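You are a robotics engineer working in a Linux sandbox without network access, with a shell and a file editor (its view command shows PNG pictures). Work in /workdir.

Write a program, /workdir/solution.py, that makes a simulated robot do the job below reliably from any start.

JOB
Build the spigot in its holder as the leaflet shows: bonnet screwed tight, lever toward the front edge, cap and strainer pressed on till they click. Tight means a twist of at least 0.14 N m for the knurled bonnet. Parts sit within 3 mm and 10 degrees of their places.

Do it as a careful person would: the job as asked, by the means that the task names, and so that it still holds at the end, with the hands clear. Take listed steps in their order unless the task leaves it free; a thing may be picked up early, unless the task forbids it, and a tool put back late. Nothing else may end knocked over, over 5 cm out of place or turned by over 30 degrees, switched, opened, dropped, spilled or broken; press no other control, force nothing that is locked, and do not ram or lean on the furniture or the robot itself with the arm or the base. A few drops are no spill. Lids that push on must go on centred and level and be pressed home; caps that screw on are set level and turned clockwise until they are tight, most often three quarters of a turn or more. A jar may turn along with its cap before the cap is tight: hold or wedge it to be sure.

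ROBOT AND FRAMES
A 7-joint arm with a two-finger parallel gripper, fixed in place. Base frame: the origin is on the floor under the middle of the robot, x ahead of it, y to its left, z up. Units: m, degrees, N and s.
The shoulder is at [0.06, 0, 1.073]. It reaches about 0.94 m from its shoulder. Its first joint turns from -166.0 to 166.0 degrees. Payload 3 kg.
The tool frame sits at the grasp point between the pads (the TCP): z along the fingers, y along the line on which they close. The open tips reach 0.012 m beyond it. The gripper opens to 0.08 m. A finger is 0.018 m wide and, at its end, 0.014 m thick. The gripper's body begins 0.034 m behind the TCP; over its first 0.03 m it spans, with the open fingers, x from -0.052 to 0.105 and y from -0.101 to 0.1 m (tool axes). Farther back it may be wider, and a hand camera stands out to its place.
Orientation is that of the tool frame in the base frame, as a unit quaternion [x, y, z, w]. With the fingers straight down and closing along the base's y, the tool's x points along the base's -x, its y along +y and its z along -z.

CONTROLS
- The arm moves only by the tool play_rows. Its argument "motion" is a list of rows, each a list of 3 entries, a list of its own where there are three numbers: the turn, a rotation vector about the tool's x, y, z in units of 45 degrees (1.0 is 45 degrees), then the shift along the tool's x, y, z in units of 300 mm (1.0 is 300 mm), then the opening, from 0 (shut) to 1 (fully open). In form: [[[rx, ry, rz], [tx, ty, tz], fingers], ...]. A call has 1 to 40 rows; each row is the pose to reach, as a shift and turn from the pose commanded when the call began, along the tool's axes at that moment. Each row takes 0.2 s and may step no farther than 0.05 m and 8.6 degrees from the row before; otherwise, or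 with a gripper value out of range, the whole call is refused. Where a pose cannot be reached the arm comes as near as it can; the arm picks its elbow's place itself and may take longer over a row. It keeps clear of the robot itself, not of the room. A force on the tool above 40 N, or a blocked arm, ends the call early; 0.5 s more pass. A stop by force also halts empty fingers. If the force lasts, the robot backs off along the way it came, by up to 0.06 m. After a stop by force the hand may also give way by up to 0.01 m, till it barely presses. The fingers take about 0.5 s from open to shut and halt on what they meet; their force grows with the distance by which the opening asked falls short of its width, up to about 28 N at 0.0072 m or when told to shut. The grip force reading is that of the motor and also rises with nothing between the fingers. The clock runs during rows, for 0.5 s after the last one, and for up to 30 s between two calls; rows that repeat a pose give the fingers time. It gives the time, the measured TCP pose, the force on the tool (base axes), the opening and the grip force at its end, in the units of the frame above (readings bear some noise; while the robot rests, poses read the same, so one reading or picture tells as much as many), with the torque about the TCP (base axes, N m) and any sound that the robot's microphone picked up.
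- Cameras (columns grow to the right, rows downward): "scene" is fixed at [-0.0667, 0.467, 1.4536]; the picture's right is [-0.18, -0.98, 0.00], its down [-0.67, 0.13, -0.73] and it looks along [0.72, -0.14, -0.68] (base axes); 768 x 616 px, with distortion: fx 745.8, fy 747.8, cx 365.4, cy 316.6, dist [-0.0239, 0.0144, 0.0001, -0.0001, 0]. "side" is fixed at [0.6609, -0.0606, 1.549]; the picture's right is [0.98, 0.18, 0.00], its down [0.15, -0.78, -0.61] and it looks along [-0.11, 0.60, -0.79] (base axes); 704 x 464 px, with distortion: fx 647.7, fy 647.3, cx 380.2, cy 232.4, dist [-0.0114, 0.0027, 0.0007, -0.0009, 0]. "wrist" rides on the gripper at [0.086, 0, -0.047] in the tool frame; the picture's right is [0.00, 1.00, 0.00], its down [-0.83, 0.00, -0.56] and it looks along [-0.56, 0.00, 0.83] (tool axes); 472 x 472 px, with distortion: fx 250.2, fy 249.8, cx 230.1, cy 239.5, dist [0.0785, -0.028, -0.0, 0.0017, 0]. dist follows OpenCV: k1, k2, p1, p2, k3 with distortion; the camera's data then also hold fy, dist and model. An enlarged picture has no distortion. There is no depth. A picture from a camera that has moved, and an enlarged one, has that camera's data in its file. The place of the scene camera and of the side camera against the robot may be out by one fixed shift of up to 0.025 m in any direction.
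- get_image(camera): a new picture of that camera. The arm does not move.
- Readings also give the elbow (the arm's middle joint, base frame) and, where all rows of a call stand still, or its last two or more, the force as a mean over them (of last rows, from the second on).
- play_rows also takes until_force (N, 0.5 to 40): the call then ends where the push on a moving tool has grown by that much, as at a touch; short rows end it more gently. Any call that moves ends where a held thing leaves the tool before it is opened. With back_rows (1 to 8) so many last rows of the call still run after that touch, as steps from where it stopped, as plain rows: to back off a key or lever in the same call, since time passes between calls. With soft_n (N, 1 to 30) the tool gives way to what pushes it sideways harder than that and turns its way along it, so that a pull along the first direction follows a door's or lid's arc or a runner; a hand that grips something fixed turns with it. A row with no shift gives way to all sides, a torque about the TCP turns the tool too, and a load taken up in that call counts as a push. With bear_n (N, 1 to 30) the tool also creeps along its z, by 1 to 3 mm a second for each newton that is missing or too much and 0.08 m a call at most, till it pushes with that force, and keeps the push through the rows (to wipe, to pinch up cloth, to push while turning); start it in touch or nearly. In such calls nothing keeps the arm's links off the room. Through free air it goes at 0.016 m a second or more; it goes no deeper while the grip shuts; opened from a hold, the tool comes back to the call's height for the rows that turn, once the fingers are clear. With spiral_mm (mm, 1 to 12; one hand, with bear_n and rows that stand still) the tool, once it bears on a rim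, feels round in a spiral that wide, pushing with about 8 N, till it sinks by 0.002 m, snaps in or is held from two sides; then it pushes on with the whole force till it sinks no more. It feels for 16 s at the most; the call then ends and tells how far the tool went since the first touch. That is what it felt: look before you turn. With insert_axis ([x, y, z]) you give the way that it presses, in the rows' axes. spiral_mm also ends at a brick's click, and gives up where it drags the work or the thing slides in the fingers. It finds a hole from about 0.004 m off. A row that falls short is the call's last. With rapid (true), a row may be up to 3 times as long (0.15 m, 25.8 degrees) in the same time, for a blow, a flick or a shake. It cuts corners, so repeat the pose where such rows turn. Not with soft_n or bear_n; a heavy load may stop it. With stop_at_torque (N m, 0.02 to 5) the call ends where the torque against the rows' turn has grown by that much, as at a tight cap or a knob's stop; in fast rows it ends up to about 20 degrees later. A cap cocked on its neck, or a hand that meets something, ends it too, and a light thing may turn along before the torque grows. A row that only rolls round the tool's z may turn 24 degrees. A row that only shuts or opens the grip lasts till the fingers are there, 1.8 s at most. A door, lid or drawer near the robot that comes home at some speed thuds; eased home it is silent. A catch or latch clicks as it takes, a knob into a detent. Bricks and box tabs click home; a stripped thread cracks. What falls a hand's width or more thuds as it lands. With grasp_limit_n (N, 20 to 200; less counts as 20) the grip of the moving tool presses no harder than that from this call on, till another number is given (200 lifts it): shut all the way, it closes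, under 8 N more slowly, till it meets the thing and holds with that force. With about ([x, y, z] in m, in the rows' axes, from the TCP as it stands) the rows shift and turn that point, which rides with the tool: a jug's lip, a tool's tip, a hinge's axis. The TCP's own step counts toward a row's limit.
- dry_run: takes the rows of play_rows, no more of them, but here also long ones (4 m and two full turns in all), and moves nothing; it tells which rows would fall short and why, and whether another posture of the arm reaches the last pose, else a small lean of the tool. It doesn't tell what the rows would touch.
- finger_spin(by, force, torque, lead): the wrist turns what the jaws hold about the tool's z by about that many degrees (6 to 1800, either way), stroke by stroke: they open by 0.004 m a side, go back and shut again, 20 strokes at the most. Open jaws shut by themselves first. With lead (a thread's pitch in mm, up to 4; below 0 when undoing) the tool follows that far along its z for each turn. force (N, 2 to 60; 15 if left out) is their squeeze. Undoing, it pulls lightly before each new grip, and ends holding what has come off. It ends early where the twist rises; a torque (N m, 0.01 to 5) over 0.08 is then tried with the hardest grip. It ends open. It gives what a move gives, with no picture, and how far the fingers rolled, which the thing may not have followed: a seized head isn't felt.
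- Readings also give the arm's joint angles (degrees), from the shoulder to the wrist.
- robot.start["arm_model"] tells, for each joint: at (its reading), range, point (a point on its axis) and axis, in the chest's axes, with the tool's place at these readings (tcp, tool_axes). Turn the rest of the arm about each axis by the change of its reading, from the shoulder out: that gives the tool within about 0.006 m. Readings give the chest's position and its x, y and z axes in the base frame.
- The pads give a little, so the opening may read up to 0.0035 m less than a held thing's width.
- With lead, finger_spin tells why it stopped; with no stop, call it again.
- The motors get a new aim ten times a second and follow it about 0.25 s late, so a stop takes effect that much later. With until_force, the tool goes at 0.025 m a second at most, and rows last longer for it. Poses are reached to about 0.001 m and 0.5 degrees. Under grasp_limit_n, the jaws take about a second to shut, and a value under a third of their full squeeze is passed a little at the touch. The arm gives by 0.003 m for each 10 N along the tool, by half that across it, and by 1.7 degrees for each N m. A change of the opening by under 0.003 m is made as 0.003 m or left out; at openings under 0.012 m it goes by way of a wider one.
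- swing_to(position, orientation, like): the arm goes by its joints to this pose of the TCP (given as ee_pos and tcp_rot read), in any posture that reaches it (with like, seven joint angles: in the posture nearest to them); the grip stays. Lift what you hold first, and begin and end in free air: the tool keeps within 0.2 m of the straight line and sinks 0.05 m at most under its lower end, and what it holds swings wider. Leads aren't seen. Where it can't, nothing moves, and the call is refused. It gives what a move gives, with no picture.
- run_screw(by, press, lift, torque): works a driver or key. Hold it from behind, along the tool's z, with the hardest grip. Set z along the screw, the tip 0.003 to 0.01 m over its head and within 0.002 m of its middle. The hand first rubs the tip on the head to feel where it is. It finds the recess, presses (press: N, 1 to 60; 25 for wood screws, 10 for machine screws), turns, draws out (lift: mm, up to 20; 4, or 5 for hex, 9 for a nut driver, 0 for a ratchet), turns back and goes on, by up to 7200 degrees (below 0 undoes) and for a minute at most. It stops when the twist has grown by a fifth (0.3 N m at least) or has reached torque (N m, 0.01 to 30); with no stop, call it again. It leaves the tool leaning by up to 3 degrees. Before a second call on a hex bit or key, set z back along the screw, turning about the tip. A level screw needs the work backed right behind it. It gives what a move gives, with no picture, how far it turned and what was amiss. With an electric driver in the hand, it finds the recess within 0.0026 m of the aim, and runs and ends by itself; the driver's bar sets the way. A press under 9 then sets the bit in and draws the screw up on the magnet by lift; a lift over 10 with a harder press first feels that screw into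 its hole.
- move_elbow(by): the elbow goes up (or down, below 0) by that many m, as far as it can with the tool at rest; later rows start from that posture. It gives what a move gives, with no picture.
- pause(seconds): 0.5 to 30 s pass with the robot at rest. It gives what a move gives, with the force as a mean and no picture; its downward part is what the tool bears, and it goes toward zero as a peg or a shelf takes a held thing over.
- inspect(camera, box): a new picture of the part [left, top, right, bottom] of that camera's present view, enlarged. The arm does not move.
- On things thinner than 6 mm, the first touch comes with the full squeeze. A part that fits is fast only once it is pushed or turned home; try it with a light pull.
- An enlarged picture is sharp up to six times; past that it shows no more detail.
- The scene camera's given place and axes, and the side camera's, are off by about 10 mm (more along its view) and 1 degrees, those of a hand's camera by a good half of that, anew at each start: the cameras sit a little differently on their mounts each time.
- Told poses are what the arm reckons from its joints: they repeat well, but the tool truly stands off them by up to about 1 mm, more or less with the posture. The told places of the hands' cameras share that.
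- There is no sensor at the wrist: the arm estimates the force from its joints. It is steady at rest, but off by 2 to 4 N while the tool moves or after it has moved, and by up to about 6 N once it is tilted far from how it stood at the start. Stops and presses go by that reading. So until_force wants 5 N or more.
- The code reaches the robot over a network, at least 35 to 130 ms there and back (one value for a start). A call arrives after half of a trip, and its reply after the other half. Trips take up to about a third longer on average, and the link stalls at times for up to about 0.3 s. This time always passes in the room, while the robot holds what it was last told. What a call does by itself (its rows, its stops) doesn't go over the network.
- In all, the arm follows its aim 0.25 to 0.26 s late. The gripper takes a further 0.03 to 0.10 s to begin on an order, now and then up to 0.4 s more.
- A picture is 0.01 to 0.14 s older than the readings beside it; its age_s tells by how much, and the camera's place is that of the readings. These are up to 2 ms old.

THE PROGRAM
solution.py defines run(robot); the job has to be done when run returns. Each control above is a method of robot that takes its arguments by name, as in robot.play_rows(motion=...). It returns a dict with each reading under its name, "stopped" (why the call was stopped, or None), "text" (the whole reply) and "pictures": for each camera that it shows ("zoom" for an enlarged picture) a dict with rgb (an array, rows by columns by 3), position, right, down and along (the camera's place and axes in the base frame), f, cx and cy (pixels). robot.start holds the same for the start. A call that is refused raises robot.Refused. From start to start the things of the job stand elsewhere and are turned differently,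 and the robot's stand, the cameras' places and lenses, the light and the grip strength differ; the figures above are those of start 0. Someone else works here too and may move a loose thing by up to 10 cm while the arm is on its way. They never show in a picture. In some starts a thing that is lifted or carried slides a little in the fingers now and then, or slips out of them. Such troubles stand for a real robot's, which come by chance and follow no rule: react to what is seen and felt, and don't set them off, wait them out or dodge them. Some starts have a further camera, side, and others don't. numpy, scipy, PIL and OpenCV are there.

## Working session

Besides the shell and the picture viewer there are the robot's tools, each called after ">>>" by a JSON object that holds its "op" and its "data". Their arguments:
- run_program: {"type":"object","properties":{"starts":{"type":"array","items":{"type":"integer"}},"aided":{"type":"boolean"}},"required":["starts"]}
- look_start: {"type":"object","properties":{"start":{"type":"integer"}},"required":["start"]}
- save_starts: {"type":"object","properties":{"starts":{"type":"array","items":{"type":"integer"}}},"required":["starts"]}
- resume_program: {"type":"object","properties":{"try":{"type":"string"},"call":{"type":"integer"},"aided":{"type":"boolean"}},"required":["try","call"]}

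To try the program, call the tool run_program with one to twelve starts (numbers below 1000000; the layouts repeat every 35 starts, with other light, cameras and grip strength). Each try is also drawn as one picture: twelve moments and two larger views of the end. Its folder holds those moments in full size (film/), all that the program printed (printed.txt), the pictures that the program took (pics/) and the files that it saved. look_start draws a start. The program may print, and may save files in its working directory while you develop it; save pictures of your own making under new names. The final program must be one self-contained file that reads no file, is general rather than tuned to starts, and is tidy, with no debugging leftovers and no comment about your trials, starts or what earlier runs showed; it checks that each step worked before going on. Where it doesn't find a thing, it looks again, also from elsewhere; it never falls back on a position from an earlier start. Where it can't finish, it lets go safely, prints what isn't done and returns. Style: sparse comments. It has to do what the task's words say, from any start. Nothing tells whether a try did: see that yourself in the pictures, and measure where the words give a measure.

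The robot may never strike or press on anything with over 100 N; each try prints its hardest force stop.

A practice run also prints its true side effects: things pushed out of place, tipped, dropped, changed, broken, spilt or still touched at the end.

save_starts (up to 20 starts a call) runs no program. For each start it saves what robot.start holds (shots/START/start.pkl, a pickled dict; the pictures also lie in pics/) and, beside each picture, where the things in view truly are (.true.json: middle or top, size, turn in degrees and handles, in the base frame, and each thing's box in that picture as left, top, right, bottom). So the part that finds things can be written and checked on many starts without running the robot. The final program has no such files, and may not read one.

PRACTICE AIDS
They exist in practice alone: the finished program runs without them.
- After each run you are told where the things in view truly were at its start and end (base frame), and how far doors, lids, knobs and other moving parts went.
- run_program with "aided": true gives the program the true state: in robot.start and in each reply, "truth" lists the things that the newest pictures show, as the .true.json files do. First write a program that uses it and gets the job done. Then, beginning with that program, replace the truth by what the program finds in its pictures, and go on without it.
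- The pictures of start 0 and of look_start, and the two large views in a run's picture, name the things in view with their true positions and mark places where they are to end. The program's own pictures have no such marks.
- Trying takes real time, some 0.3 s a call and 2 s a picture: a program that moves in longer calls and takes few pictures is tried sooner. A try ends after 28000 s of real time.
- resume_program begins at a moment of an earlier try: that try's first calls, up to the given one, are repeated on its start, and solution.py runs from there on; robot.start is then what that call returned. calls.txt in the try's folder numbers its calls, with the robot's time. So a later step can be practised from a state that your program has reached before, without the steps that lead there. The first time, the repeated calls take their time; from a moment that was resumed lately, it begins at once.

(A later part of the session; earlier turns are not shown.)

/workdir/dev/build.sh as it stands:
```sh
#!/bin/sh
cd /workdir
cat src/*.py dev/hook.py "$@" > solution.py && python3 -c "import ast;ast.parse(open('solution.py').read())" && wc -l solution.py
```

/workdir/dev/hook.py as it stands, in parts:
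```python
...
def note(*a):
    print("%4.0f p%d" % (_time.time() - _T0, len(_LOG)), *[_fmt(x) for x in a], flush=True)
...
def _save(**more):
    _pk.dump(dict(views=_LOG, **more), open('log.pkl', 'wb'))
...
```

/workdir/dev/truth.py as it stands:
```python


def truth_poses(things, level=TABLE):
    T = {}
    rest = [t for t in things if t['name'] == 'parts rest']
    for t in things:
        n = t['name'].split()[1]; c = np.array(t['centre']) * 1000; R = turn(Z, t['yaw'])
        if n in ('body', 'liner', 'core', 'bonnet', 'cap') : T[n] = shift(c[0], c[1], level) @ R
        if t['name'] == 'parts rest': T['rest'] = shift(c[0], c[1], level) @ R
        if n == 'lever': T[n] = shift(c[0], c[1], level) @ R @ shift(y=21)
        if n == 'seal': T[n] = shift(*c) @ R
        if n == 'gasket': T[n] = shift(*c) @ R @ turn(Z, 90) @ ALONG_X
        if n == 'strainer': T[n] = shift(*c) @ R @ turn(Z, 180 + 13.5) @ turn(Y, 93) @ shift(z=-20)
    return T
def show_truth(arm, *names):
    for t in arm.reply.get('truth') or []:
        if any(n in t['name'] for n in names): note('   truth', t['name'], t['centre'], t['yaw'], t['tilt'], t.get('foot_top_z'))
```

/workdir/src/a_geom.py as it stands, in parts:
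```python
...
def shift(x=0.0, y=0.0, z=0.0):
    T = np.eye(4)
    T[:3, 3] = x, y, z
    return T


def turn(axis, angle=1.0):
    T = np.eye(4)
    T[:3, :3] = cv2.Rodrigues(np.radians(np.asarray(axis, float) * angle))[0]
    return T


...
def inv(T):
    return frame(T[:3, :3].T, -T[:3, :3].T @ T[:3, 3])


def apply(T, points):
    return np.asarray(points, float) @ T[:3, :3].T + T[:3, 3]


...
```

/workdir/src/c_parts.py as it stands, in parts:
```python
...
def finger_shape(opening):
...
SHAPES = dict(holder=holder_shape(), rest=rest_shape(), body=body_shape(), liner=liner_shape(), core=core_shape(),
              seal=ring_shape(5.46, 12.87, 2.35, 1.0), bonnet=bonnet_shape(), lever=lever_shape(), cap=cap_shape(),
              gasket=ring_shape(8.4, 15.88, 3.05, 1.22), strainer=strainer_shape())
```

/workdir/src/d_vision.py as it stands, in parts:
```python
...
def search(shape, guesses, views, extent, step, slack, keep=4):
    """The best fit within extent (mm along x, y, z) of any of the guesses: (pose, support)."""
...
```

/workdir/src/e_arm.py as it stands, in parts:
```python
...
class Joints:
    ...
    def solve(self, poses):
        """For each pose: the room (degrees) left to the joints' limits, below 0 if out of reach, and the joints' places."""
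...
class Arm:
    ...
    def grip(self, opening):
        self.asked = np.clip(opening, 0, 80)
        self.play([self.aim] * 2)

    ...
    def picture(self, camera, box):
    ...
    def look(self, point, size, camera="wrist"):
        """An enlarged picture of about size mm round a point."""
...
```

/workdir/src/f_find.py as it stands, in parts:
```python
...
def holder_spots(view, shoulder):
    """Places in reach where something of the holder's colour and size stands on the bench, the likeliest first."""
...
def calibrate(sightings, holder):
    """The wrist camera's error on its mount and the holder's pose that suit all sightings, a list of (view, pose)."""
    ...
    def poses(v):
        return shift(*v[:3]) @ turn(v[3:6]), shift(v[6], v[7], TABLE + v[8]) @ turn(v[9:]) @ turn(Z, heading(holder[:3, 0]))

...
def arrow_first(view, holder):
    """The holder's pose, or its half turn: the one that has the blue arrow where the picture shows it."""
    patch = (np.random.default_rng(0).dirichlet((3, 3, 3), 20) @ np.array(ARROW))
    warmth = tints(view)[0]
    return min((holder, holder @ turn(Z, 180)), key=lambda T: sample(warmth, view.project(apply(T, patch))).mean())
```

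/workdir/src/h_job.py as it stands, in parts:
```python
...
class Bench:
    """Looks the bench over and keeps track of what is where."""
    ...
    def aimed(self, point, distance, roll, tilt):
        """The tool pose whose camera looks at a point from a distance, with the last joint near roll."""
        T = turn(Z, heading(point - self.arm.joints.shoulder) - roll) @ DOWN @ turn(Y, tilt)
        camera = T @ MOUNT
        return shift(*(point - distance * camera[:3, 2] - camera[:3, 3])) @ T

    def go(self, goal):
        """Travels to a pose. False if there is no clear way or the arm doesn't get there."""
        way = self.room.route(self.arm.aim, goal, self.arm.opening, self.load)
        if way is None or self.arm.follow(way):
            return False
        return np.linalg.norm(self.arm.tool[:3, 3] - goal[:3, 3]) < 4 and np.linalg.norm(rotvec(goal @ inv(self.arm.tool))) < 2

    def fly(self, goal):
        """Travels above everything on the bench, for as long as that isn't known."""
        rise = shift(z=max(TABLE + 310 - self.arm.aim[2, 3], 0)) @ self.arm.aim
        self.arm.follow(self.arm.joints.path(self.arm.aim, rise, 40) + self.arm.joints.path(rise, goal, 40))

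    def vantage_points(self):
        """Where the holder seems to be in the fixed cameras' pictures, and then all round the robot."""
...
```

View /workdir/v/m1.png

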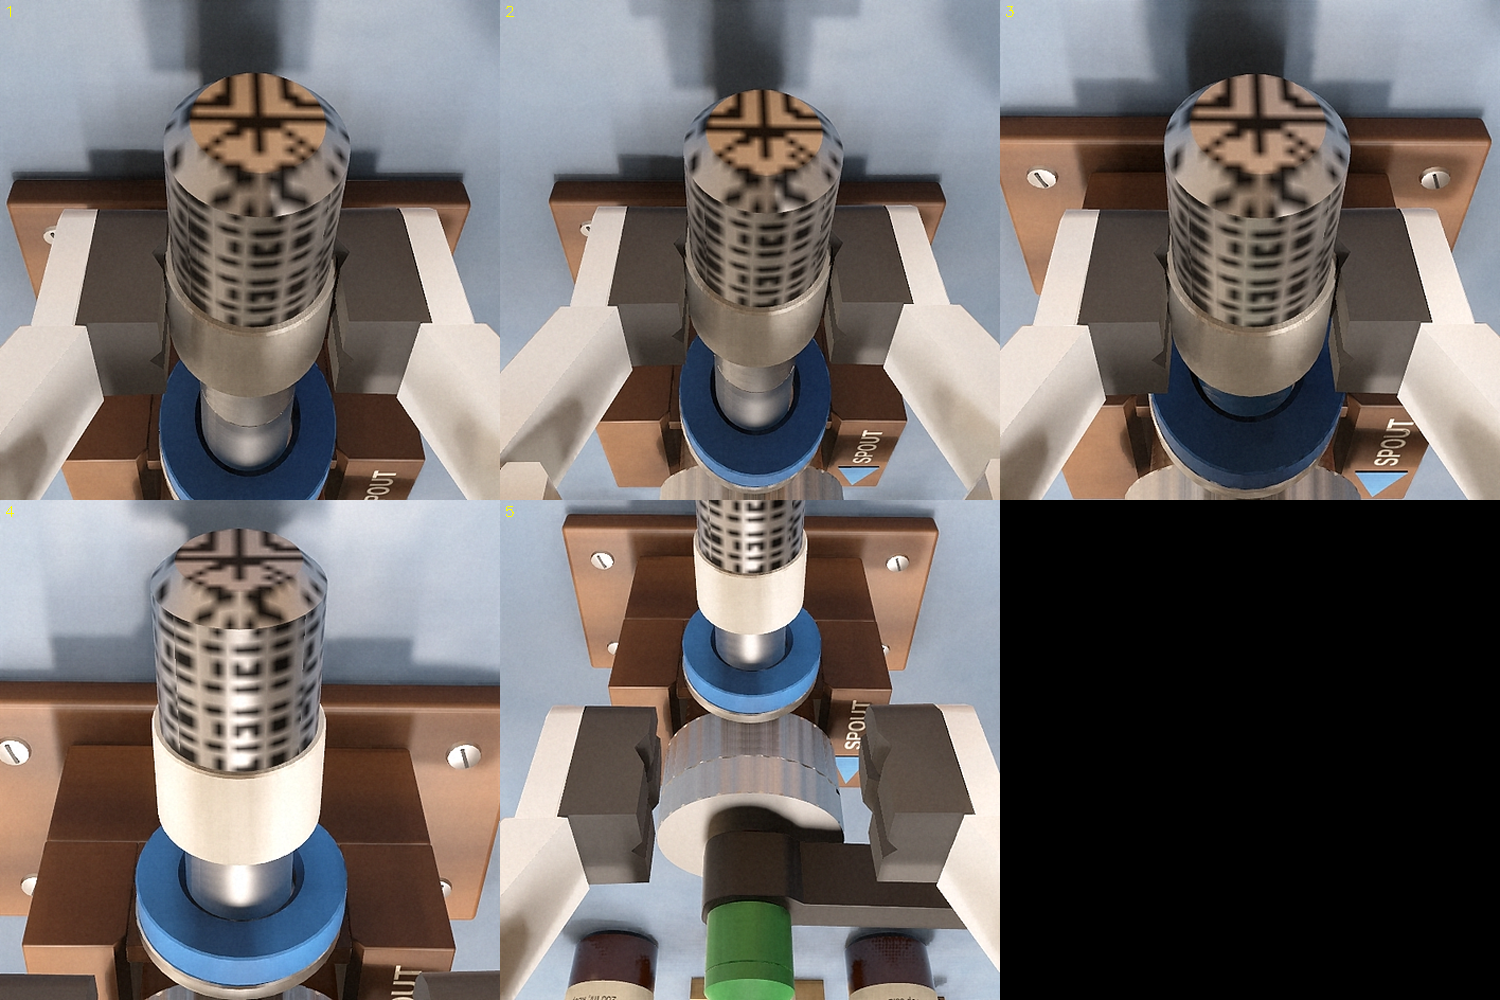

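```bash
cd /workdir && cat dev/run_collect.py; cat > dev/run_collect.py <<'EOF'


def run(robot):
    b = Bench(robot); arm = b.arm; tags = {}
    def tag(name): tags.setdefault(name, []).append(len(_LOG) - 1)
    def overlook(point, tilts=(34, 42, 50, 58, 66)):
        for tilt in tilts:
            for roll in (-160, -130):
                T = b.aimed(point, 405 / np.cos(np.radians(tilt - 34)), roll, tilt)
                if arm.joints.solve([T])[0][0] > 12: return T
    try:
        shape = SHAPES['holder']; found = None
        for point in b.vantage_points():
            b.fly(overlook(point, (58, 66)))
            overview = arm.look(point, 2000); tag('first')
            for spot in holder_spots(overview, arm.joints.shoulder)[:2]:
                view = arm.look(spot + 30 * Z, 190); tag('holder')
                T, score = search(shape, [shift(*spot) @ turn(Z, yaw) for yaw in range(0, 180, 10)], [view], (30, 30, 0), 3, (30, 30, 10, 1, 1, 20))
                note('holder', T, score)
                if score > 0.5:
                    found = arrow_first(view, T); break
            if found is not None: break
        H = b.poses['holder'] = found
        sightings = [(view, H)]
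        def sighting(size):
            middle = apply(b.poses['holder'], shape.middle)
            view = arm.look(middle, size); tag('calib')
            view.screens = [(finger_shape(arm.opening), view.tool, 3)]
            T, score = search(shape, [b.poses['holder']], [view], (12, 12, 6), 2, (10, 10, 10, 2, 2, 2), keep=2)
            if score > 0.45:
                sightings.append((view, T))
                arm.eye_error, b.poses['holder'], misfit = calibrate(sightings, b.poses['holder'])
                note('calibration', arm.eye_error, score, b.poses['holder'], misfit.std())
            else: note('poor', score)
        for x, y in (-200, -10), (140, -50):
            point = apply(H, (x, y, 0))
            b.fly(overlook(point))
            arm.look(point, 2000); tag('over')
            for u in (30, 220):
                for v in (30, 220):
                    arm.picture('wrist', (u, v, u + 222, v + 222)); tag('tile')
            sighting(150)
            for t in arm.reply['truth']:
                if t['name'].split()[1] in ('body', 'liner', 'core', 'bonnet', 'lever', 'cap', 'rest'):
                    c = 1000 * np.array(t['centre'])
                    if (apply(inv(H), c)[0] < -30) == (x < 0):
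                        arm.look(c + np.random.uniform(-8, 8, 3) * (1, 1, 0), 200 if 'rest' in t['name'] else 130); tag('zoom ' + t['name'].split()[1])
        for roll, tilt, distance in (-150, 25, 200), (-75, 5, 170), (0, -8, 170), (60, 12, 190), (-20, 15, 135):
            middle = apply(b.poses['holder'], shape.middle)
            if b.go(b.aimed(middle, distance, roll, tilt)): sighting(135)
            else: note('no way', roll)
        b.go(b.aimed(apply(H, (0, -130, 0)), 280, -10, 0))
        for opening in (80, 40, 10):
            arm.grip(opening)
            for k in ((-1, 1) if opening > 10 else (0,)):
                arm.look(apply(arm.tool, (5, k * (opening / 2 + 10), -4)), 48 if k else 65); tag('finger')
    finally:
        _save(tags=tags, he=arm.eye_error, poses=b.poses, sightings=[T for _, T in sightings], start=robot.start)
EOF
dev/build.sh dev/truth.py dev/run_collect.py
```

```text
def run(robot):
    b = Bench(robot)
    try:
        overview, first = b.find_holder()
        b.learn_camera(first)
        H = b.poses['holder']
        for x in (-110, 110):
            p = apply(H, (x, -40, 0))
            b.fly(b.aimed(p, 400, -150, 34))
            b.arm.look(p, 2000)
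            for u in (60, 235, 410):
                for v in (60, 235):
                    b.arm.picture('wrist', np.clip([u - 100, v - 60, u + 100, v + 140], 0, 471) if u == 235 else [u - 60 if u < 200 else 271, v - 60, 200 if u < 200 else 471, v + 140])
    finally:
        _save(poses=b.poses, he=b.arm.eye_error)
1077 solution.py
```

>>> {"op": "run_program", "data": {"starts": [0,1,2,3,4,5,6,7,8,9,10,11], "aided": true}}

```text
start 0: the program ran to its end; ended at 42 s after 49 calls; force stops 0; side effects: none; picture: runs/030_start0/film.png
truly, at the start (base frame, m): spigot body middle [0.444, 0.559, 0.758], turned 1.0 degrees; valve liner middle [0.666, 0.426, 0.755], turned 46.0 degrees; valve core middle [0.471, 0.409, 0.773], turned 50.0 degrees; stem seal middle [0.716, 0.389, 0.755], turned -30.0 degrees; spigot lever middle [0.52, 0.323, 0.746], turned -6.0 degrees; shank gasket middle [0.688, 0.341, 0.762], turned -120.0 degrees; knurled bonnet middle [0.524, 0.61, 0.75], turned -38.0 degrees; stem cap middle [0.528, 0.395, 0.748], turned -14.0 degrees; mesh strainer middle [0.663, 0.289, 0.757], turned 136.0 degrees
truly, at the end (base frame, m): spigot body middle [0.444, 0.559, 0.758], turned 1.0 degrees; valve liner middle [0.666, 0.426, 0.755], turned 46.0 degrees; valve core middle [0.471, 0.409, 0.773], turned 50.0 degrees; stem seal middle [0.716, 0.389, 0.755], turned -30.0 degrees; spigot lever middle [0.52, 0.323, 0.746], turned -6.0 degrees; shank gasket middle [0.688, 0.341, 0.762], turned -120.0 degrees; knurled bonnet middle [0.524, 0.61, 0.75], turned -38.0 degrees; stem cap middle [0.528, 0.395, 0.748], turned -14.0 degrees; mesh strainer middle [0.663, 0.289, 0.757], turned 136.0 degrees; parts rest middle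 [0.688, 0.34, 0.748], turned -30.0 degrees; gift bottle middle [0.31, 0.631, 0.812], turned -70.0 degrees; gift bottle middle [0.37, 0.691, 0.812], turned -45.0 degrees; gift bottle middle [0.43, 0.751, 0.812], turned -20.0 degrees
   5 p2 holder [590.21 475.08 749.03 | z 0.006 -0.006 1.000 yaw 138.0] 0.33
   6 p3 holder [442.53 288.42 740.51 | z -0.001 0.002 1.000 yaw 41.1] 0.13
   8 p5 holder [592.66 475.22 746.58 | z 0.001 -0.010 1.000 yaw 135.5] 0.84
  13 p11 calibration [-4.41 -0.47 6.31 | -0.14 0.57 0.15] 0.83 [594.98 475.69 739.98 | z -0.000 0.000 1.000 yaw -44.9] 0.48
  20 p21 calibration [1.47 0.74 6.20 | -0.06 0.56 0.62] 0.86 [596.86 469.45 740.07 | z 0.000 0.000 1.000 yaw -45.4] 0.69
  24 p26 calibration [-0.83 -0.46 6.15 | -0.20 0.66 0.50] 0.79 [596.45 471.05 739.78 | z 0.001 0.001 1.000 yaw -45.3] 0.86
  27 p27 calibration [-3.47 2.21 6.88 | -0.05 0.60 0.23] 0.89 [593.73 473.46 739.33 | z 0.001 0.000 1.000 yaw -45.0] 1.04
  30 p28 calibration [-3.23 2.39 6.78 | -0.04 0.56 0.23] 0.86 [593.59 473.44 739.40 | z 0.000 -0.001 1.000 yaw -45.0] 1.09
  33 p29 calibration [-3.20 2.38 6.62 | -0.04 0.57 0.23] 0.85 [593.60 473.39 739.49 | z 0.000 -0.001 1.000 yaw -45.0] 1.07
  36 p30 calibration [-3.19 2.59 6.41 | -0.01 0.57 0.23] 0.83 [593.56 473.34 739.70 | z 0.000 -0.001 1.000 yaw -45.0] 1.08

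start 1: the program ran to its end; ended at 40 s after 45 calls; force stops 0; side effects: none; picture: runs/030_start1/film.png
truly, at the start (base frame, m): spigot body middle [0.653, 0.496, 0.758], turned -120.0 degrees; valve liner middle [0.29, 0.452, 0.755], turned 67.0 degrees; valve core middle [0.29, 0.674, 0.773], turned 54.0 degrees; stem seal middle [0.566, 0.662, 0.755], turned -12.0 degrees; spigot lever middle [0.382, 0.438, 0.746], turned -75.0 degrees; shank gasket middle [0.555, 0.608, 0.762], turned -102.0 degrees; knurled bonnet middle [0.326, 0.524, 0.75], turned -165.0 degrees; stem cap middle [0.506, 0.473, 0.748], turned 111.0 degrees; mesh strainer middle [0.548, 0.551, 0.757], turned 155.0 degrees
truly, at the end (base frame, m): spigot body middle [0.653, 0.496, 0.758], turned -120.0 degrees; valve liner middle [0.29, 0.452, 0.755], turned 67.0 degrees; valve core middle [0.29, 0.674, 0.773], turned 54.0 degrees; stem seal middle [0.566, 0.662, 0.755], turned -12.0 degrees; spigot lever middle [0.382, 0.438, 0.746], turned -75.0 degrees; shank gasket middle [0.555, 0.608, 0.762], turned -102.0 degrees; knurled bonnet middle [0.326, 0.524, 0.75], turned -165.0 degrees; stem cap middle [0.506, 0.473, 0.748], turned 111.0 degrees; mesh strainer middle [0.548, 0.551, 0.757], turned 155.0 degrees; gift bottle middle [0.123, 0.465, 0.812], turned -25.0 degrees; parts rest middle [0.555, 0.607, 0.748], turned -12.0 degrees; gift bottle middle [0.123, 0.55, 0.812], turned 0.0 degrees; gift bottle middle [0.123, 0.635, 0.812], turned 25.0 degrees
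   6 p2 holder [430.72 559.37 741.89 | 0.23 0.16 0.23] 0.86
  11 p8 calibration [-1.40 0.59 1.65 | -0.01 0.28 -0.28] 0.86 [431.37 559.11 739.99 | -0.01 -0.01 0.37] 0.26
  17 p19 calibration [-1.37 2.42 2.44 | 0.31 0.38 -0.29] 0.83 [432.20 558.92 740.15 | 0.06 -0.06 0.36] 0.60
  22 p23 calibration [-0.09 1.58 2.71 | 0.31 0.42 -0.16] 0.70 [433.86 558.19 740.21 | 0.07 -0.07 0.22] 0.59
  25 p24 calibration [1.79 1.05 3.28 | 0.22 0.41 -0.06] 0.85 [434.90 556.67 740.01 | 0.07 -0.04 0.10] 0.80
  27 p25 calibration [1.91 1.10 3.01 | 0.23 0.41 -0.05] 0.76 [434.94 556.58 740.23 | 0.09 -0.04 0.09] 0.78
  29 p26 calibration [1.79 1.07 3.17 | 0.23 0.42 -0.05] 0.81 [434.97 556.67 740.03 | 0.07 -0.04 0.09] 0.80
  32 p27 calibration [1.82 1.19 3.04 | 0.25 0.41 -0.05] 0.82 [434.98 556.63 740.16 | 0.06 -0.04 0.09] 0.80

start 2: the program crashed; ended at 0 s after 1 calls; force stops 0; side effects: none; picture: runs/030_start2/film.png
truly, at the start (base frame, m): spigot body middle [0.212, 0.398, 0.758], turned 177.0 degrees; valve liner middle [0.323, 0.348, 0.755], turned -68.0 degrees; valve core middle [0.438, 0.357, 0.773], turned 102.0 degrees; stem seal middle [0.564, 0.528, 0.755], turned -37.0 degrees; spigot lever middle [0.439, 0.286, 0.746], turned 69.0 degrees; shank gasket middle [0.531, 0.484, 0.762], turned -127.0 degrees; knurled bonnet middle [0.37, 0.575, 0.75], turned -139.0 degrees; stem cap middle [0.522, 0.362, 0.748], turned -2.0 degrees; mesh strainer middle [0.5, 0.436, 0.757], turned 129.0 degrees; parts rest middle [0.53, 0.483, 0.748], turned -37.0 degrees; gift bottle middle [0.073, 0.45, 0.812], turned 0.0 degrees; gift bottle middle [0.073, 0.365, 0.812], turned -25.0 degrees; gift bottle middle [0.073, 0.535, 0.812], turned 25.0 degrees;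 spigot leaflet middle [0.334, 0.773, 0.873], turned -6.0 degrees
truly, at the end (base frame, m): spigot body middle [0.212, 0.398, 0.758], turned 177.0 degrees; valve liner middle [0.323, 0.348, 0.755], turned -68.0 degrees; valve core middle [0.438, 0.357, 0.773], turned 102.0 degrees; stem seal middle [0.564, 0.528, 0.755], turned -37.0 degrees; spigot lever middle [0.439, 0.286, 0.746], turned 69.0 degrees; shank gasket middle [0.531, 0.484, 0.762], turned -127.0 degrees; knurled bonnet middle [0.37, 0.575, 0.75], turned -139.0 degrees; stem cap middle [0.522, 0.362, 0.748], turned -2.0 degrees; mesh strainer middle [0.5, 0.436, 0.757], turned 129.0 degrees; parts rest middle [0.53, 0.483, 0.748], turned -37.0 degrees; gift bottle middle [0.073, 0.45, 0.812], turned 0.0 degrees; gift bottle middle [0.073, 0.365, 0.812], turned -25.0 degrees; gift bottle middle [0.073, 0.535, 0.812], turned 25.0 degrees; spigot leaflet middle [0.334, 0.773, 0.873], turned -6.0 degrees
Traceback (most recent call last):
  File "solution.py", line 1033, in run
    b.fly(overlook(point, (58, 66)))
    ~~~~~^^^^^^^^^^^^^^^^^^^^^^^^^^^
  File "solution.py", line 826, in fly
    self.arm.follow(self.arm.joints.path(self.arm.aim, rise, 40) + self.arm.joints.path(rise, goal, 40))
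    ~~~~~~~~~~~~~~~^^^^^^^^^^^^^^^^^^^^^^^^^^^^^^^^^^^^^^^^^^^^^^^^^^^^^^^^^^^^^^^^^^^^^^^^^^^^^^^^^^^^^
  File "solution.py", line 642, in follow
    stopped = self.play(poses[k:k + 20] + poses[-1:] * (k + 20 >= len(poses)), **options)
  File "solution.py", line 634, in play
    reply = self.read(self.robot.play_rows(motion=self.rows(poses), **options))
                      ~~~~~~~~~~~~~~~~~~~~^^^^^^^^^^^^^^^^^^^^^^^^^^^^^^^^^^^^
Refused: 1.0012500000000002 is not a number from 0 to 1

During handling of the above exception, another exception occurred:

Traceback (most recent call last):
  File "solution.py", line 1077, in run
    _save(tags=tags, he=arm.eye_error, poses=b.poses, sightings=[T for _, T in sightings], start=robot.start)
                                                                               ^^^^^^^^^
UnboundLocalError: cannot access local variable 'sightings' where it is not associated with a value

start 3: the program ran to its end; ended at 43 s after 45 calls; force stops 0; side effects: none; picture: runs/030_start3/film.png
truly, at the start (base frame, m): spigot body middle [0.257, 0.546, 0.758], turned 146.0 degrees; valve liner middle [0.497, 0.438, 0.755], turned -149.0 degrees; valve core middle [0.545, 0.731, 0.773], turned -152.0 degrees; stem seal middle [0.578, 0.659, 0.755], turned -20.0 degrees; spigot lever middle [0.423, 0.487, 0.746], turned 26.0 degrees; shank gasket middle [0.56, 0.607, 0.762], turned -110.0 degrees; knurled bonnet middle [0.347, 0.607, 0.75], turned 176.0 degrees; stem cap middle [0.546, 0.422, 0.748], turned 66.0 degrees; mesh strainer middle [0.545, 0.552, 0.757], turned 147.0 degrees; gift bottle middle [0.123, 0.515, 0.812], turned -25.0 degrees; gift bottle middle [0.123, 0.6, 0.812], turned 0.0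 degrees; carrying handle middle [-0.045, 0.476, 0.761], turned 90.0 degrees; handle rest middle [-0.045, 0.475, 0.749], turned 0.0 degrees; gift bottle middle [0.123, 0.685, 0.812], turned 25.0 degrees
truly, at the end (base frame, m): spigot body middle [0.257, 0.546, 0.758], turned 146.0 degrees; valve liner middle [0.497, 0.438, 0.755], turned -149.0 degrees; valve core middle [0.545, 0.731, 0.773], turned -152.0 degrees; stem seal middle [0.578, 0.659, 0.755], turned -20.0 degrees; spigot lever middle [0.423, 0.487, 0.746], turned 26.0 degrees; shank gasket middle [0.56, 0.607, 0.762], turned -110.0 degrees; knurled bonnet middle [0.347, 0.607, 0.75], turned 176.0 degrees; stem cap middle [0.546, 0.422, 0.748], turned 66.0 degrees; mesh strainer middle [0.545, 0.552, 0.757], turned 147.0 degrees; parts rest middle [0.559, 0.606, 0.748], turned -20.0 degrees; gift bottle middle [0.123, 0.515, 0.812], turned -25.0 degrees; gift bottle middle [0.123, 0.6, 0.812], turned 0.0 degrees; gift bottle middle [0.123, 0.685, 0.812], turned 25.0 degrees
   5 p2 holder [428.46 594.94 740.10 | -0.16 0.08 0.11] 0.88
  10 p8 calibration [-7.34 -6.38 3.63 | 0.23 -0.06 -0.20] 0.84 [430.07 606.94 739.86 | 0.00 -0.02 0.27] 0.27
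  16 p17 calibration [-5.50 -6.59 4.40 | 0.41 0.05 -0.04] 0.83 [432.95 605.97 739.83 | 0.03 -0.03 0.08] 0.44
  22 p23 calibration [-5.88 -6.52 4.89 | 0.45 0.21 0.02] 0.76 [433.82 605.51 739.63 | -0.01 -0.12 0.02] 0.59
  25 p24 calibration [-4.53 -6.34 5.30 | 0.40 0.18 0.05] 0.88 [434.06 604.27 739.55 | -0.03 -0.05 -0.01] 0.74
  27 p25 calibration [-4.42 -6.33 5.14 | 0.40 0.18 0.05] 0.75 [434.06 604.19 739.67 | -0.02 -0.03 -0.00] 0.75
  30 p26 calibration [-4.62 -6.42 5.40 | 0.40 0.19 0.06] 0.82 [434.13 604.37 739.34 | -0.02 -0.03 -0.00] 0.87
  33 p27 calibration [-4.62 -6.69 5.63 | 0.36 0.19 0.06] 0.88 [434.15 604.40 739.08 | -0.03 -0.02 0.00] 0.88

start 4: the program ran to its end; ended at 38 s after 45 calls; force stops 0; side effects: none; picture: runs/030_start4/film.png
truly, at the start (base frame, m): spigot body middle [0.597, 0.11, 0.758], turned 135.0 degrees; valve liner middle [0.656, 0.196, 0.755], turned -154.0 degrees; valve core middle [0.698, 0.318, 0.773], turned -46.0 degrees; stem seal middle [0.94, 0.046, 0.755], turned -54.0 degrees; spigot lever middle [0.75, -0.047, 0.746], turned 36.0 degrees; shank gasket middle [0.896, 0.013, 0.762], turned -144.0 degrees; knurled bonnet middle [0.701, 0.233, 0.75], turned -36.0 degrees; stem cap middle [0.746, -0.137, 0.748], turned -35.0 degrees; mesh strainer middle [0.853, -0.024, 0.757], turned 113.0 degrees
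truly, at the end (base frame, m): spigot body middle [0.597, 0.11, 0.758], turned 135.0 degrees; valve liner middle [0.656, 0.196, 0.755], turned -154.0 degrees; valve core middle [0.698, 0.318, 0.773], turned -46.0 degrees; stem seal middle [0.94, 0.046, 0.755], turned -54.0 degrees; spigot lever middle [0.75, -0.047, 0.746], turned 36.0 degrees; shank gasket middle [0.896, 0.013, 0.762], turned -144.0 degrees; knurled bonnet middle [0.701, 0.233, 0.75], turned -36.0 degrees; stem cap middle [0.746, -0.137, 0.748], turned -35.0 degrees; mesh strainer middle [0.853, -0.024, 0.757], turned 113.0 degrees; gift bottle middle [0.486, 0.242, 0.812], turned -70.0 degrees; parts rest middle [0.895, 0.013, 0.748], turned -54.0 degrees; gift bottle middle [0.547, 0.302, 0.812], turned -45.0 degrees; gift bottle middle [0.607, 0.362, 0.812], turned -20.0 degrees
   5 p2 holder [770.63 84.35 742.20 | z -0.002 0.011 1.000 yaw 135.2] 0.82
  10 p8 calibration [-1.97 -0.80 1.72 | -0.28 -0.41 0.22] 0.86 [771.30 89.56 739.97 | z -0.000 0.000 1.000 yaw -44.8] 0.33
  17 p19 calibration [-0.13 -0.92 2.76 | -0.17 -0.33 0.30] 0.85 [771.92 87.05 739.49 | z -0.000 0.000 1.000 yaw -44.9] 0.40
  20 p23 calibration [0.49 -1.80 3.16 | -0.24 -0.24 0.38] 0.77 [772.09 85.72 739.44 | z -0.001 0.002 1.000 yaw -45.0] 0.65
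  23 p24 calibration [1.06 -1.84 3.28 | -0.26 -0.24 0.40] 0.90 [771.88 85.20 739.48 | z -0.001 0.001 1.000 yaw -45.0] 0.61
  25 p25 calibration [1.04 -1.74 3.45 | -0.25 -0.26 0.39] 0.79 [771.88 85.36 739.32 | z -0.001 0.001 1.000 yaw -45.0] 0.64
  27 p26 calibration [1.09 -1.67 3.37 | -0.25 -0.27 0.39] 0.81 [771.83 85.38 739.40 | z -0.001 0.001 1.000 yaw -45.0] 0.62
  29 p27 calibration [1.07 -1.72 3.43 | -0.26 -0.26 0.39] 0.87 [771.82 85.37 739.38 | z -0.001 0.001 1.000 yaw -45.0] 0.62

start 5: the program ran to its end; ended at 45 s after 45 calls; force stops 0; side effects: none; picture: runs/030_start5/film.png
truly, at the start (base frame, m): spigot body middle [0.395, 0.411, 0.758], turned -135.0 degrees; valve liner middle [0.566, 0.37, 0.755], turned -1.0 degrees; valve core middle [0.43, 0.582, 0.773], turned 110.0 degrees; stem seal middle [0.69, 0.58, 0.755], turned -2.0 degrees; spigot lever middle [0.492, 0.348, 0.746], turned -33.0 degrees; shank gasket middle [0.688, 0.524, 0.762], turned -92.0 degrees; knurled bonnet middle [0.529, 0.634, 0.75], turned -94.0 degrees; stem cap middle [0.611, 0.485, 0.748], turned 35.0 degrees; mesh strainer middle [0.691, 0.467, 0.757], turned 165.0 degrees
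truly, at the end (base frame, m): spigot body middle [0.395, 0.411, 0.758], turned -135.0 degrees; valve liner middle [0.566, 0.37, 0.755], turned -1.0 degrees; valve core middle [0.43, 0.582, 0.773], turned 110.0 degrees; stem seal middle [0.69, 0.58, 0.755], turned -2.0 degrees; spigot lever middle [0.492, 0.348, 0.746], turned -33.0 degrees; shank gasket middle [0.688, 0.524, 0.762], turned -92.0 degrees; knurled bonnet middle [0.529, 0.634, 0.75], turned -94.0 degrees; stem cap middle [0.611, 0.485, 0.748], turned 35.0 degrees; mesh strainer middle [0.691, 0.467, 0.757], turned 165.0 degrees; gift bottle middle [0.223, 0.415, 0.812], turned -25.0 degrees; parts rest middle [0.688, 0.524, 0.748], turned -2.0 degrees; gift bottle middle [0.223, 0.5, 0.812], turned 0.0 degrees; gift bottle middle [0.223, 0.585, 0.812], turned 25.0 degrees
   6 p2 holder [532.90 505.37 742.09 | -0.51 0.11 0.06] 0.90
  11 p8 calibration [0.42 3.50 1.84 | 0.33 -0.31 -0.04] 0.85 [531.90 507.26 740.04 | -0.03 -0.01 0.22] 0.22
  18 p18 calibration [4.60 2.77 3.09 | 0.45 -0.27 0.20] 0.86 [535.90 503.99 739.39 | -0.04 -0.02 -0.06] 0.42
  24 p23 calibration [4.38 2.85 3.19 | 0.45 -0.24 0.19] 0.79 [535.86 503.97 739.32 | -0.05 -0.05 -0.05] 0.45
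  26 p24 calibration [5.09 3.62 3.72 | 0.42 -0.28 0.16] 0.87 [535.20 503.15 739.04 | -0.04 -0.06 -0.04] 0.52
  30 p25 calibration [4.93 3.64 3.67 | 0.44 -0.26 0.16] 0.80 [535.28 503.27 739.02 | -0.04 -0.06 -0.04] 0.56
  33 p26 calibration [4.95 3.68 3.66 | 0.44 -0.27 0.16] 0.84 [535.24 503.27 739.03 | -0.04 -0.05 -0.04] 0.55
  36 p27 calibration [4.95 3.42 3.87 | 0.41 -0.27 0.16] 0.80 [535.27 503.27 738.79 | -0.07 -0.04 -0.04] 0.67

start 6: the program ran to its end; ended at 43 s after 45 calls; force stops 0; side effects: none; picture: runs/030_start6/film.png
truly, at the start (base frame, m): spigot body middle [0.362, 0.402, 0.758], turned -52.0 degrees; valve liner middle [0.412, 0.559, 0.755], turned -122.0 degrees; valve core middle [0.699, 0.431, 0.773], turned -65.0 degrees; stem seal middle [0.681, 0.315, 0.755], turned -52.0 degrees; spigot lever middle [0.462, 0.265, 0.746], turned 67.0 degrees; shank gasket middle [0.638, 0.281, 0.762], turned -142.0 degrees; knurled bonnet middle [0.511, 0.547, 0.75], turned 180.0 degrees; stem cap middle [0.498, 0.209, 0.748], turned 32.0 degrees; mesh strainer middle [0.596, 0.242, 0.757], turned 114.0 degrees; parts rest middle [0.637, 0.28, 0.748], turned -52.0 degrees; gift bottle middle [0.239, 0.56, 0.812], turned -70.0 degrees; gift bottle middle [0.299, 0.62, 0.812], turned -45.0 degrees
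truly, at the end (base frame, m): spigot body middle [0.362, 0.402, 0.758], turned -52.0 degrees; valve liner middle [0.412, 0.559, 0.755], turned -122.0 degrees; valve core middle [0.699, 0.431, 0.773], turned -65.0 degrees; stem seal middle [0.681, 0.315, 0.755], turned -52.0 degrees; spigot lever middle [0.462, 0.265, 0.746], turned 67.0 degrees; shank gasket middle [0.638, 0.281, 0.762], turned -142.0 degrees; knurled bonnet middle [0.511, 0.547, 0.75], turned 180.0 degrees; stem cap middle [0.498, 0.209, 0.748], turned 32.0 degrees; mesh strainer middle [0.596, 0.242, 0.757], turned 114.0 degrees; parts rest middle [0.637, 0.28, 0.748], turned -52.0 degrees; gift bottle middle [0.239, 0.56, 0.812], turned -70.0 degrees; gift bottle middle [0.299, 0.62, 0.812], turned -45.0 degrees; gift bottle middle [0.359, 0.68, 0.812], turned -20.0 degrees
   6 p2 holder [519.28 404.70 736.59 | z -0.005 -0.010 1.000 yaw 134.9] 0.86
  11 p8 calibration [-2.53 -6.83 -1.71 | -0.45 0.17 -0.48] 0.85 [521.44 406.51 739.91 | z -0.000 -0.000 1.000 yaw -44.7] 0.25
  18 p18 calibration [-2.53 -6.83 -1.74 | -0.39 0.24 -0.42] 0.84 [521.81 406.24 740.15 | z -0.000 -0.000 1.000 yaw -44.8] 0.33
  22 p23 calibration [-3.02 -6.20 -1.63 | -0.30 0.34 -0.40] 0.83 [521.97 405.98 740.16 | z -0.001 -0.000 1.000 yaw -44.8] 0.47
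  25 p24 calibration [-0.84 -7.06 -1.19 | -0.42 0.34 -0.20] 0.89 [522.78 403.94 739.96 | z 0.000 -0.000 1.000 yaw -45.0] 0.64
  27 p25 calibration [-1.05 -6.99 -0.99 | -0.40 0.34 -0.22] 0.86 [522.76 404.19 739.77 | z 0.000 -0.000 1.000 yaw -45.0] 0.75
  29 p26 calibration [-1.07 -7.07 -0.93 | -0.42 0.35 -0.21] 0.84 [522.76 404.13 739.76 | z 0.000 0.000 1.000 yaw -45.0] 0.79
  31 p27 calibration [-1.05 -7.23 -0.77 | -0.44 0.35 -0.21] 0.87 [522.77 404.13 739.63 | z 0.001 0.000 1.000 yaw -45.0] 0.77

start 7: the program ran to its end; ended at 41 s after 45 calls; force stops 0; side effects: none; picture: runs/030_start7/film.png
truly, at the start (base frame, m): spigot body middle [0.257, 0.46, 0.758], turned -36.0 degrees; valve liner middle [0.207, 0.544, 0.755], turned -84.0 degrees; valve core middle [0.352, 0.426, 0.773], turned 18.0 degrees; stem seal middle [0.51, 0.672, 0.755], turned -7.0 degrees; spigot lever middle [0.434, 0.41, 0.746], turned 122.0 degrees; shank gasket middle [0.502, 0.617, 0.762], turned -97.0 degrees; knurled bonnet middle [0.332, 0.609, 0.75], turned 169.0 degrees; stem cap middle [0.56, 0.479, 0.748], turned -8.0 degrees; mesh strainer middle [0.5, 0.56, 0.757], turned 159.0 degrees
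truly, at the end (base frame, m): spigot body middle [0.257, 0.46, 0.758], turned -36.0 degrees; valve liner middle [0.207, 0.544, 0.755], turned -84.0 degrees; valve core middle [0.352, 0.426, 0.773], turned 18.0 degrees; stem seal middle [0.51, 0.672, 0.755], turned -7.0 degrees; spigot lever middle [0.434, 0.41, 0.746], turned 122.0 degrees; shank gasket middle [0.502, 0.617, 0.762], turned -97.0 degrees; knurled bonnet middle [0.332, 0.609, 0.75], turned 169.0 degrees; stem cap middle [0.56, 0.479, 0.748], turned -8.0 degrees; mesh strainer middle [0.5, 0.56, 0.757], turned 159.0 degrees; gift bottle middle [0.073, 0.465, 0.812], turned -25.0 degrees; parts rest middle [0.502, 0.616, 0.748], turned -7.0 degrees; gift bottle middle [0.073, 0.55, 0.812], turned 0.0 degrees; gift bottle middle [0.073, 0.635, 0.812], turned 25.0 degrees
   6 p2 holder [387.95 557.85 739.35 | -0.45 -0.14 0.01] 0.85
  12 p8 calibration [-1.79 7.38 -3.59 | 0.21 -0.47 -0.05] 0.85 [379.50 557.74 739.93 | -0.02 -0.02 0.25] 0.23
  19 p19 calibration [0.05 7.96 -2.48 | 0.55 -0.37 0.07] 0.83 [382.64 557.28 739.70 | 0.06 -0.07 0.07] 0.75
  22 p23 calibration [1.03 6.89 -2.21 | 0.47 -0.33 0.18] 0.76 [383.89 556.65 739.70 | 0.02 -0.05 -0.05] 0.76
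  25 p24 calibration [2.47 6.39 -1.64 | 0.39 -0.32 0.27] 0.85 [384.76 555.45 739.55 | -0.04 -0.01 -0.14] 0.81
  27 p25 calibration [2.92 6.49 -1.72 | 0.37 -0.38 0.26] 0.72 [384.56 555.26 739.58 | 0.01 0.02 -0.11] 0.98
  30 p26 calibration [2.81 6.58 -1.51 | 0.39 -0.38 0.25] 0.81 [384.54 555.44 739.37 | 0.01 0.02 -0.09] 1.07
  32 p27 calibration [2.90 6.54 -1.48 | 0.39 -0.39 0.25] 0.80 [384.56 555.39 739.37 | -0.02 0.04 -0.09] 1.13

start 8: the program ran to its end; ended at 40 s after 45 calls; force stops 0; side effects: none; picture: runs/030_start8/film.png
truly, at the start (base frame, m): spigot body middle [0.535, 0.625, 0.758], turned -64.0 degrees; valve liner middle [0.357, 0.425, 0.755], turned -140.0 degrees; valve core middle [0.589, 0.362, 0.773], turned -44.0 degrees; stem seal middle [0.654, 0.618, 0.755], turned 2.0 degrees; spigot lever middle [0.483, 0.386, 0.746], turned 9.0 degrees; shank gasket middle [0.656, 0.563, 0.762], turned -88.0 degrees; knurled bonnet middle [0.442, 0.564, 0.75], turned 65.0 degrees; stem cap middle [0.634, 0.407, 0.748], turned 14.0 degrees; mesh strainer middle [0.663, 0.506, 0.757], turned 169.0 degrees
truly, at the end (base frame, m): spigot body middle [0.535, 0.625, 0.758], turned -64.0 degrees; valve liner middle [0.357, 0.425, 0.755], turned -140.0 degrees; valve core middle [0.589, 0.362, 0.773], turned -44.0 degrees; stem seal middle [0.654, 0.618, 0.755], turned 2.0 degrees; spigot lever middle [0.483, 0.386, 0.746], turned 9.0 degrees; shank gasket middle [0.656, 0.563, 0.762], turned -88.0 degrees; knurled bonnet middle [0.442, 0.564, 0.75], turned 65.0 degrees; stem cap middle [0.634, 0.407, 0.748], turned 14.0 degrees; mesh strainer middle [0.663, 0.506, 0.757], turned 169.0 degrees; gift bottle middle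 [0.223, 0.415, 0.812], turned -25.0 degrees; parts rest middle [0.656, 0.562, 0.748], turned 2.0 degrees; gift bottle middle [0.223, 0.5, 0.812], turned 0.0 degrees; gift bottle middle [0.223, 0.585, 0.812], turned 25.0 degrees
   6 p2 holder [541.90 504.86 731.16 | -0.48 -0.16 -0.19] 0.87
  11 p8 calibration [-4.31 2.70 -10.71 | 0.13 -0.37 0.16] 0.86 [533.44 508.43 739.78 | -0.01 -0.02 -0.20] 0.25
  18 p18 calibration [1.56 4.16 -8.81 | 0.40 -0.56 0.07] 0.84 [536.69 505.40 738.23 | 0.12 -0.03 -0.13] 0.73
  22 p23 calibration [-0.95 4.53 -8.49 | 0.18 -0.33 -0.07] 0.77 [534.54 505.39 738.05 | -0.03 -0.04 0.00] 1.06
  24 p24 calibration [-0.43 3.52 -8.44 | 0.15 -0.28 0.01] 0.88 [535.62 504.98 738.11 | -0.05 -0.05 -0.08] 1.01
  26 p25 calibration [-0.36 3.54 -8.60 | 0.15 -0.29 0.01] 0.74 [535.63 504.92 738.22 | -0.05 -0.05 -0.08] 0.97
  28 p26 calibration [-0.46 3.50 -8.44 | 0.16 -0.28 0.01] 0.82 [535.70 505.00 738.01 | -0.06 -0.05 -0.08] 0.92
  30 p27 calibration [-0.48 3.36 -8.28 | 0.14 -0.27 0.01] 0.84 [535.71 504.99 737.89 | -0.08 -0.04 -0.09] 0.89

start 9: the program ran to its end; ended at 42 s after 45 calls; force stops 0; side effects: none; picture: runs/030_start9/film.png
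truly, at the start (base frame, m): spigot body middle [0.456, 0.64, 0.758], turned -64.0 degrees; valve liner middle [0.284, 0.475, 0.755], turned -13.0 degrees; valve core middle [0.317, 0.528, 0.773], turned 124.0 degrees; stem seal middle [0.548, 0.603, 0.755], turned 21.0 degrees; spigot lever middle [0.532, 0.412, 0.746], turned 74.0 degrees; shank gasket middle [0.568, 0.551, 0.762], turned -69.0 degrees; knurled bonnet middle [0.376, 0.526, 0.75], turned -28.0 degrees; stem cap middle [0.634, 0.403, 0.748], turned 29.0 degrees; mesh strainer middle [0.592, 0.5, 0.757], turned -172.0 degrees; gift bottle middle [0.173, 0.5, 0.812], turned 0.0 degrees; gift bottle middle [0.173, 0.415, 0.812], turned -25.0 degrees; gift bottle middle [0.173, 0.585, 0.812], turned 25.0 degrees; carrier base middle [0.005, 0.495, 0.746], turned 0.0 degrees; carrying handle middle [0.005, 0.376, 0.761], turned 90.0 degrees; handle rest middle [0.005, 0.375, 0.749], turned 0.0 degrees; handle knob middle [-0.055, 0.6, 0.75], turned 0.0 degrees
truly, at the end (base frame, m): spigot body middle [0.456, 0.64, 0.758], turned -64.0 degrees; valve liner middle [0.284, 0.475, 0.755], turned -13.0 degrees; valve core middle [0.317, 0.528, 0.773], turned 124.0 degrees; stem seal middle [0.548, 0.603, 0.755], turned 21.0 degrees; spigot lever middle [0.532, 0.412, 0.746], turned 74.0 degrees; shank gasket middle [0.568, 0.551, 0.762], turned -69.0 degrees; knurled bonnet middle [0.376, 0.526, 0.75], turned -28.0 degrees; stem cap middle [0.634, 0.403, 0.748], turned 29.0 degrees; mesh strainer middle [0.592, 0.5, 0.757], turned -172.0 degrees; gift bottle middle [0.173, 0.415, 0.812], turned -25.0 degrees; parts rest middle [0.568, 0.551, 0.748], turned 21.0 degrees; gift bottle middle [0.173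, 0.5, 0.812], turned 0.0 degrees; gift bottle middle [0.173, 0.585, 0.812], turned 25.0 degrees
   6 p2 holder [483.42 504.13 742.37 | 0.01 -0.46 0.31] 0.88
  12 p8 calibration [-4.22 -1.11 1.41 | -0.42 -0.19 -0.10] 0.87 [479.42 508.41 739.92 | 0.00 -0.03 0.46] 0.34
  19 p18 calibration [-2.08 -2.74 2.29 | -0.40 0.03 0.24] 0.84 [483.12 505.98 739.81 | -0.05 -0.03 0.11] 0.71
  23 p23 calibration [-0.89 -3.63 3.00 | -0.33 0.19 0.44] 0.76 [485.65 504.66 739.69 | -0.10 -0.12 -0.07] 0.78
  26 p24 calibration [-1.58 -2.57 2.85 | -0.28 0.15 0.35] 0.88 [484.53 505.14 739.67 | -0.05 -0.12 0.01] 0.80
  28 p25 calibration [-1.18 -2.41 2.77 | -0.30 0.10 0.33] 0.82 [484.32 504.97 739.75 | -0.01 -0.11 0.02] 0.97
  30 p26 calibration [-1.11 -2.26 2.64 | -0.28 0.09 0.33] 0.85 [484.27 504.97 739.87 | -0.01 -0.13 0.02] 0.93
  33 p27 calibration [-1.05 -2.54 2.90 | -0.31 0.07 0.33] 0.86 [484.29 505.01 739.59 | -0.02 -0.10 0.02] 1.00

start 10: the program crashed; ended at 0 s after 1 calls; force stops 0; side effects: none; picture: runs/030_start10/film.png
truly, at the start (base frame, m): spigot body middle [0.828, 0.157, 0.758], turned 27.0 degrees; valve liner middle [0.572, 0.111, 0.755], turned -156.0 degrees; valve core middle [0.47, 0.082, 0.773], turned 90.0 degrees; stem seal middle [0.825, 0.041, 0.755], turned -39.0 degrees; spigot lever middle [0.598, -0.034, 0.746], turned 106.0 degrees; shank gasket middle [0.79, -0.002, 0.762], turned -129.0 degrees; knurled bonnet middle [0.629, 0.191, 0.75], turned -80.0 degrees; stem cap middle [0.633, -0.105, 0.748], turned -65.0 degrees; mesh strainer middle [0.758, -0.05, 0.757], turned 128.0 degrees; gift bottle middle [0.476, 0.302, 0.812], turned -45.0 degrees; gift bottle middle [0.536, 0.362, 0.812], turned -20.0 degrees;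 gift bottle middle [0.416, 0.242, 0.812], turned -70.0 degrees; carrier base middle [0.354, 0.417, 0.746], turned -45.0 degrees; carrying handle middle [0.269, 0.333, 0.761], turned 45.0 degrees; handle knob middle [0.385, 0.534, 0.75], turned -45.0 degrees; handle rest middle [0.269, 0.332, 0.749], turned -45.0 degrees
truly, at the end (base frame, m): spigot body middle [0.828, 0.157, 0.758], turned 27.0 degrees; valve liner middle [0.572, 0.111, 0.755], turned -156.0 degrees; valve core middle [0.47, 0.082, 0.773], turned 90.0 degrees; stem seal middle [0.825, 0.041, 0.755], turned -39.0 degrees; spigot lever middle [0.598, -0.034, 0.746], turned 106.0 degrees; shank gasket middle [0.79, -0.002, 0.762], turned -129.0 degrees; knurled bonnet middle [0.629, 0.191, 0.75], turned -80.0 degrees; stem cap middle [0.633, -0.105, 0.748], turned -65.0 degrees; mesh strainer middle [0.758, -0.05, 0.757], turned 128.0 degrees; gift bottle middle [0.476, 0.302, 0.812], turned -45.0 degrees; gift bottle middle [0.536, 0.362, 0.812], turned -20.0 degrees; gift bottle middle [0.416, 0.242, 0.812], turned -70.0 degrees; carrier base middle [0.354, 0.417, 0.746], turned -45.0 degrees; carrying handle middle [0.269, 0.333, 0.761], turned 45.0 degrees; handle knob middle [0.385, 0.534, 0.75], turned -45.0 degrees; handle rest middle [0.269, 0.332, 0.749], turned -45.0 degrees
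Traceback (most recent call last):
  File "solution.py", line 1033, in run
    b.fly(overlook(point, (58, 66)))
    ~~~~~^^^^^^^^^^^^^^^^^^^^^^^^^^^
  File "solution.py", line 826, in fly
    self.arm.follow(self.arm.joints.path(self.arm.aim, rise, 40) + self.arm.joints.path(rise, goal, 40))
    ~~~~~~~~~~~~~~~^^^^^^^^^^^^^^^^^^^^^^^^^^^^^^^^^^^^^^^^^^^^^^^^^^^^^^^^^^^^^^^^^^^^^^^^^^^^^^^^^^^^^
  File "solution.py", line 642, in follow
    stopped = self.play(poses[k:k + 20] + poses[-1:] * (k + 20 >= len(poses)), **options)
  File "solution.py", line 634, in play
    reply = self.read(self.robot.play_rows(motion=self.rows(poses), **options))
                      ~~~~~~~~~~~~~~~~~~~~^^^^^^^^^^^^^^^^^^^^^^^^^^^^^^^^^^^^
Refused: 1.0012500000000002 is not a number from 0 to 1

During handling of the above exception, another exception occurred:

Traceback (most recent call last):
  File "solution.py", line 1077, in run
    _save(tags=tags, he=arm.eye_error, poses=b.poses, sightings=[T for _, T in sightings], start=robot.start)
                                                                               ^^^^^^^^^
UnboundLocalError: cannot access local variable 'sightings' where it is not associated with a value

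start 11: the program ran to its end; ended at 42 s after 45 calls; force stops 0; side effects: none; picture: runs/030_start11/film.png
truly, at the start (base frame, m): spigot body middle [0.401, 0.335, 0.758], turned 27.0 degrees; valve liner middle [0.412, 0.442, 0.755], turned -95.0 degrees; valve core middle [0.44, 0.663, 0.773], turned -126.0 degrees; stem seal middle [0.558, 0.593, 0.755], turned 17.0 degrees; spigot lever middle [0.664, 0.417, 0.746], turned -101.0 degrees; shank gasket middle [0.574, 0.54, 0.762], turned -73.0 degrees; knurled bonnet middle [0.406, 0.575, 0.75], turned 125.0 degrees; stem cap middle [0.524, 0.425, 0.748], turned 33.0 degrees; mesh strainer middle [0.595, 0.487, 0.757], turned -177.0 degrees; gift bottle middle [0.173, 0.415, 0.812], turned -25.0 degrees; gift bottle middle [0.173, 0.5, 0.812], turned 0.0 degrees; gift bottle middle [0.173, 0.585, 0.812], turned 25.0 degrees; carrying handle middle [0.005, 0.376, 0.761], turned 90.0 degrees; carrier base middle [0.005, 0.495, 0.746], turned 0.0 degrees; handle rest middle [0.005, 0.375, 0.749], turned 0.0 degrees
truly, at the end (base frame, m): spigot body middle [0.401, 0.335, 0.758], turned 27.0 degrees; valve liner middle [0.412, 0.442, 0.755], turned -95.0 degrees; valve core middle [0.44, 0.663, 0.773], turned -126.0 degrees; stem seal middle [0.558, 0.593, 0.755], turned 17.0 degrees; spigot lever middle [0.664, 0.417, 0.746], turned -101.0 degrees; shank gasket middle [0.574, 0.54, 0.762], turned -73.0 degrees; knurled bonnet middle [0.406, 0.575, 0.75], turned 125.0 degrees; stem cap middle [0.524, 0.425, 0.748], turned 33.0 degrees; mesh strainer middle [0.595, 0.487, 0.757], turned -177.0 degrees; gift bottle middle [0.173, 0.415, 0.812], turned -25.0 degrees; parts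 rest middle [0.574, 0.539, 0.748], turned 17.0 degrees; gift bottle middle [0.173, 0.5, 0.812], turned 0.0 degrees; gift bottle middle [0.173, 0.585, 0.812], turned 25.0 degrees
   6 p2 holder [485.26 510.75 747.55 | 0.48 -0.32 0.50] 0.91
  11 p8 calibration [-2.24 3.59 4.41 | -0.48 0.36 -0.12] 0.86 [481.38 508.15 740.02 | -0.01 -0.02 0.42] 0.30
  20 p19 calibration [0.04 2.10 4.85 | -0.47 0.47 0.20] 0.85 [484.48 506.09 740.21 | -0.05 -0.01 0.11] 0.53
  23 p23 calibration [0.61 1.89 4.96 | -0.43 0.49 0.26] 0.81 [485.31 505.76 740.24 | -0.03 -0.05 0.04] 0.51
  26 p24 calibration [0.73 2.47 5.23 | -0.43 0.46 0.22] 0.89 [484.76 505.50 740.10 | -0.02 -0.06 0.05] 0.51
  28 p25 calibration [0.48 2.50 5.21 | -0.40 0.48 0.23] 0.76 [484.88 505.66 740.09 | -0.03 -0.08 0.05] 0.57
  30 p26 calibration [0.38 2.40 5.31 | -0.41 0.50 0.23] 0.81 [484.96 505.69 739.96 | -0.04 -0.08 0.04] 0.57
  32 p27 calibration [0.40 2.42 5.34 | -0.40 0.50 0.23] 0.85 [484.97 505.65 739.98 | -0.06 -0.07 0.04] 0.64
```

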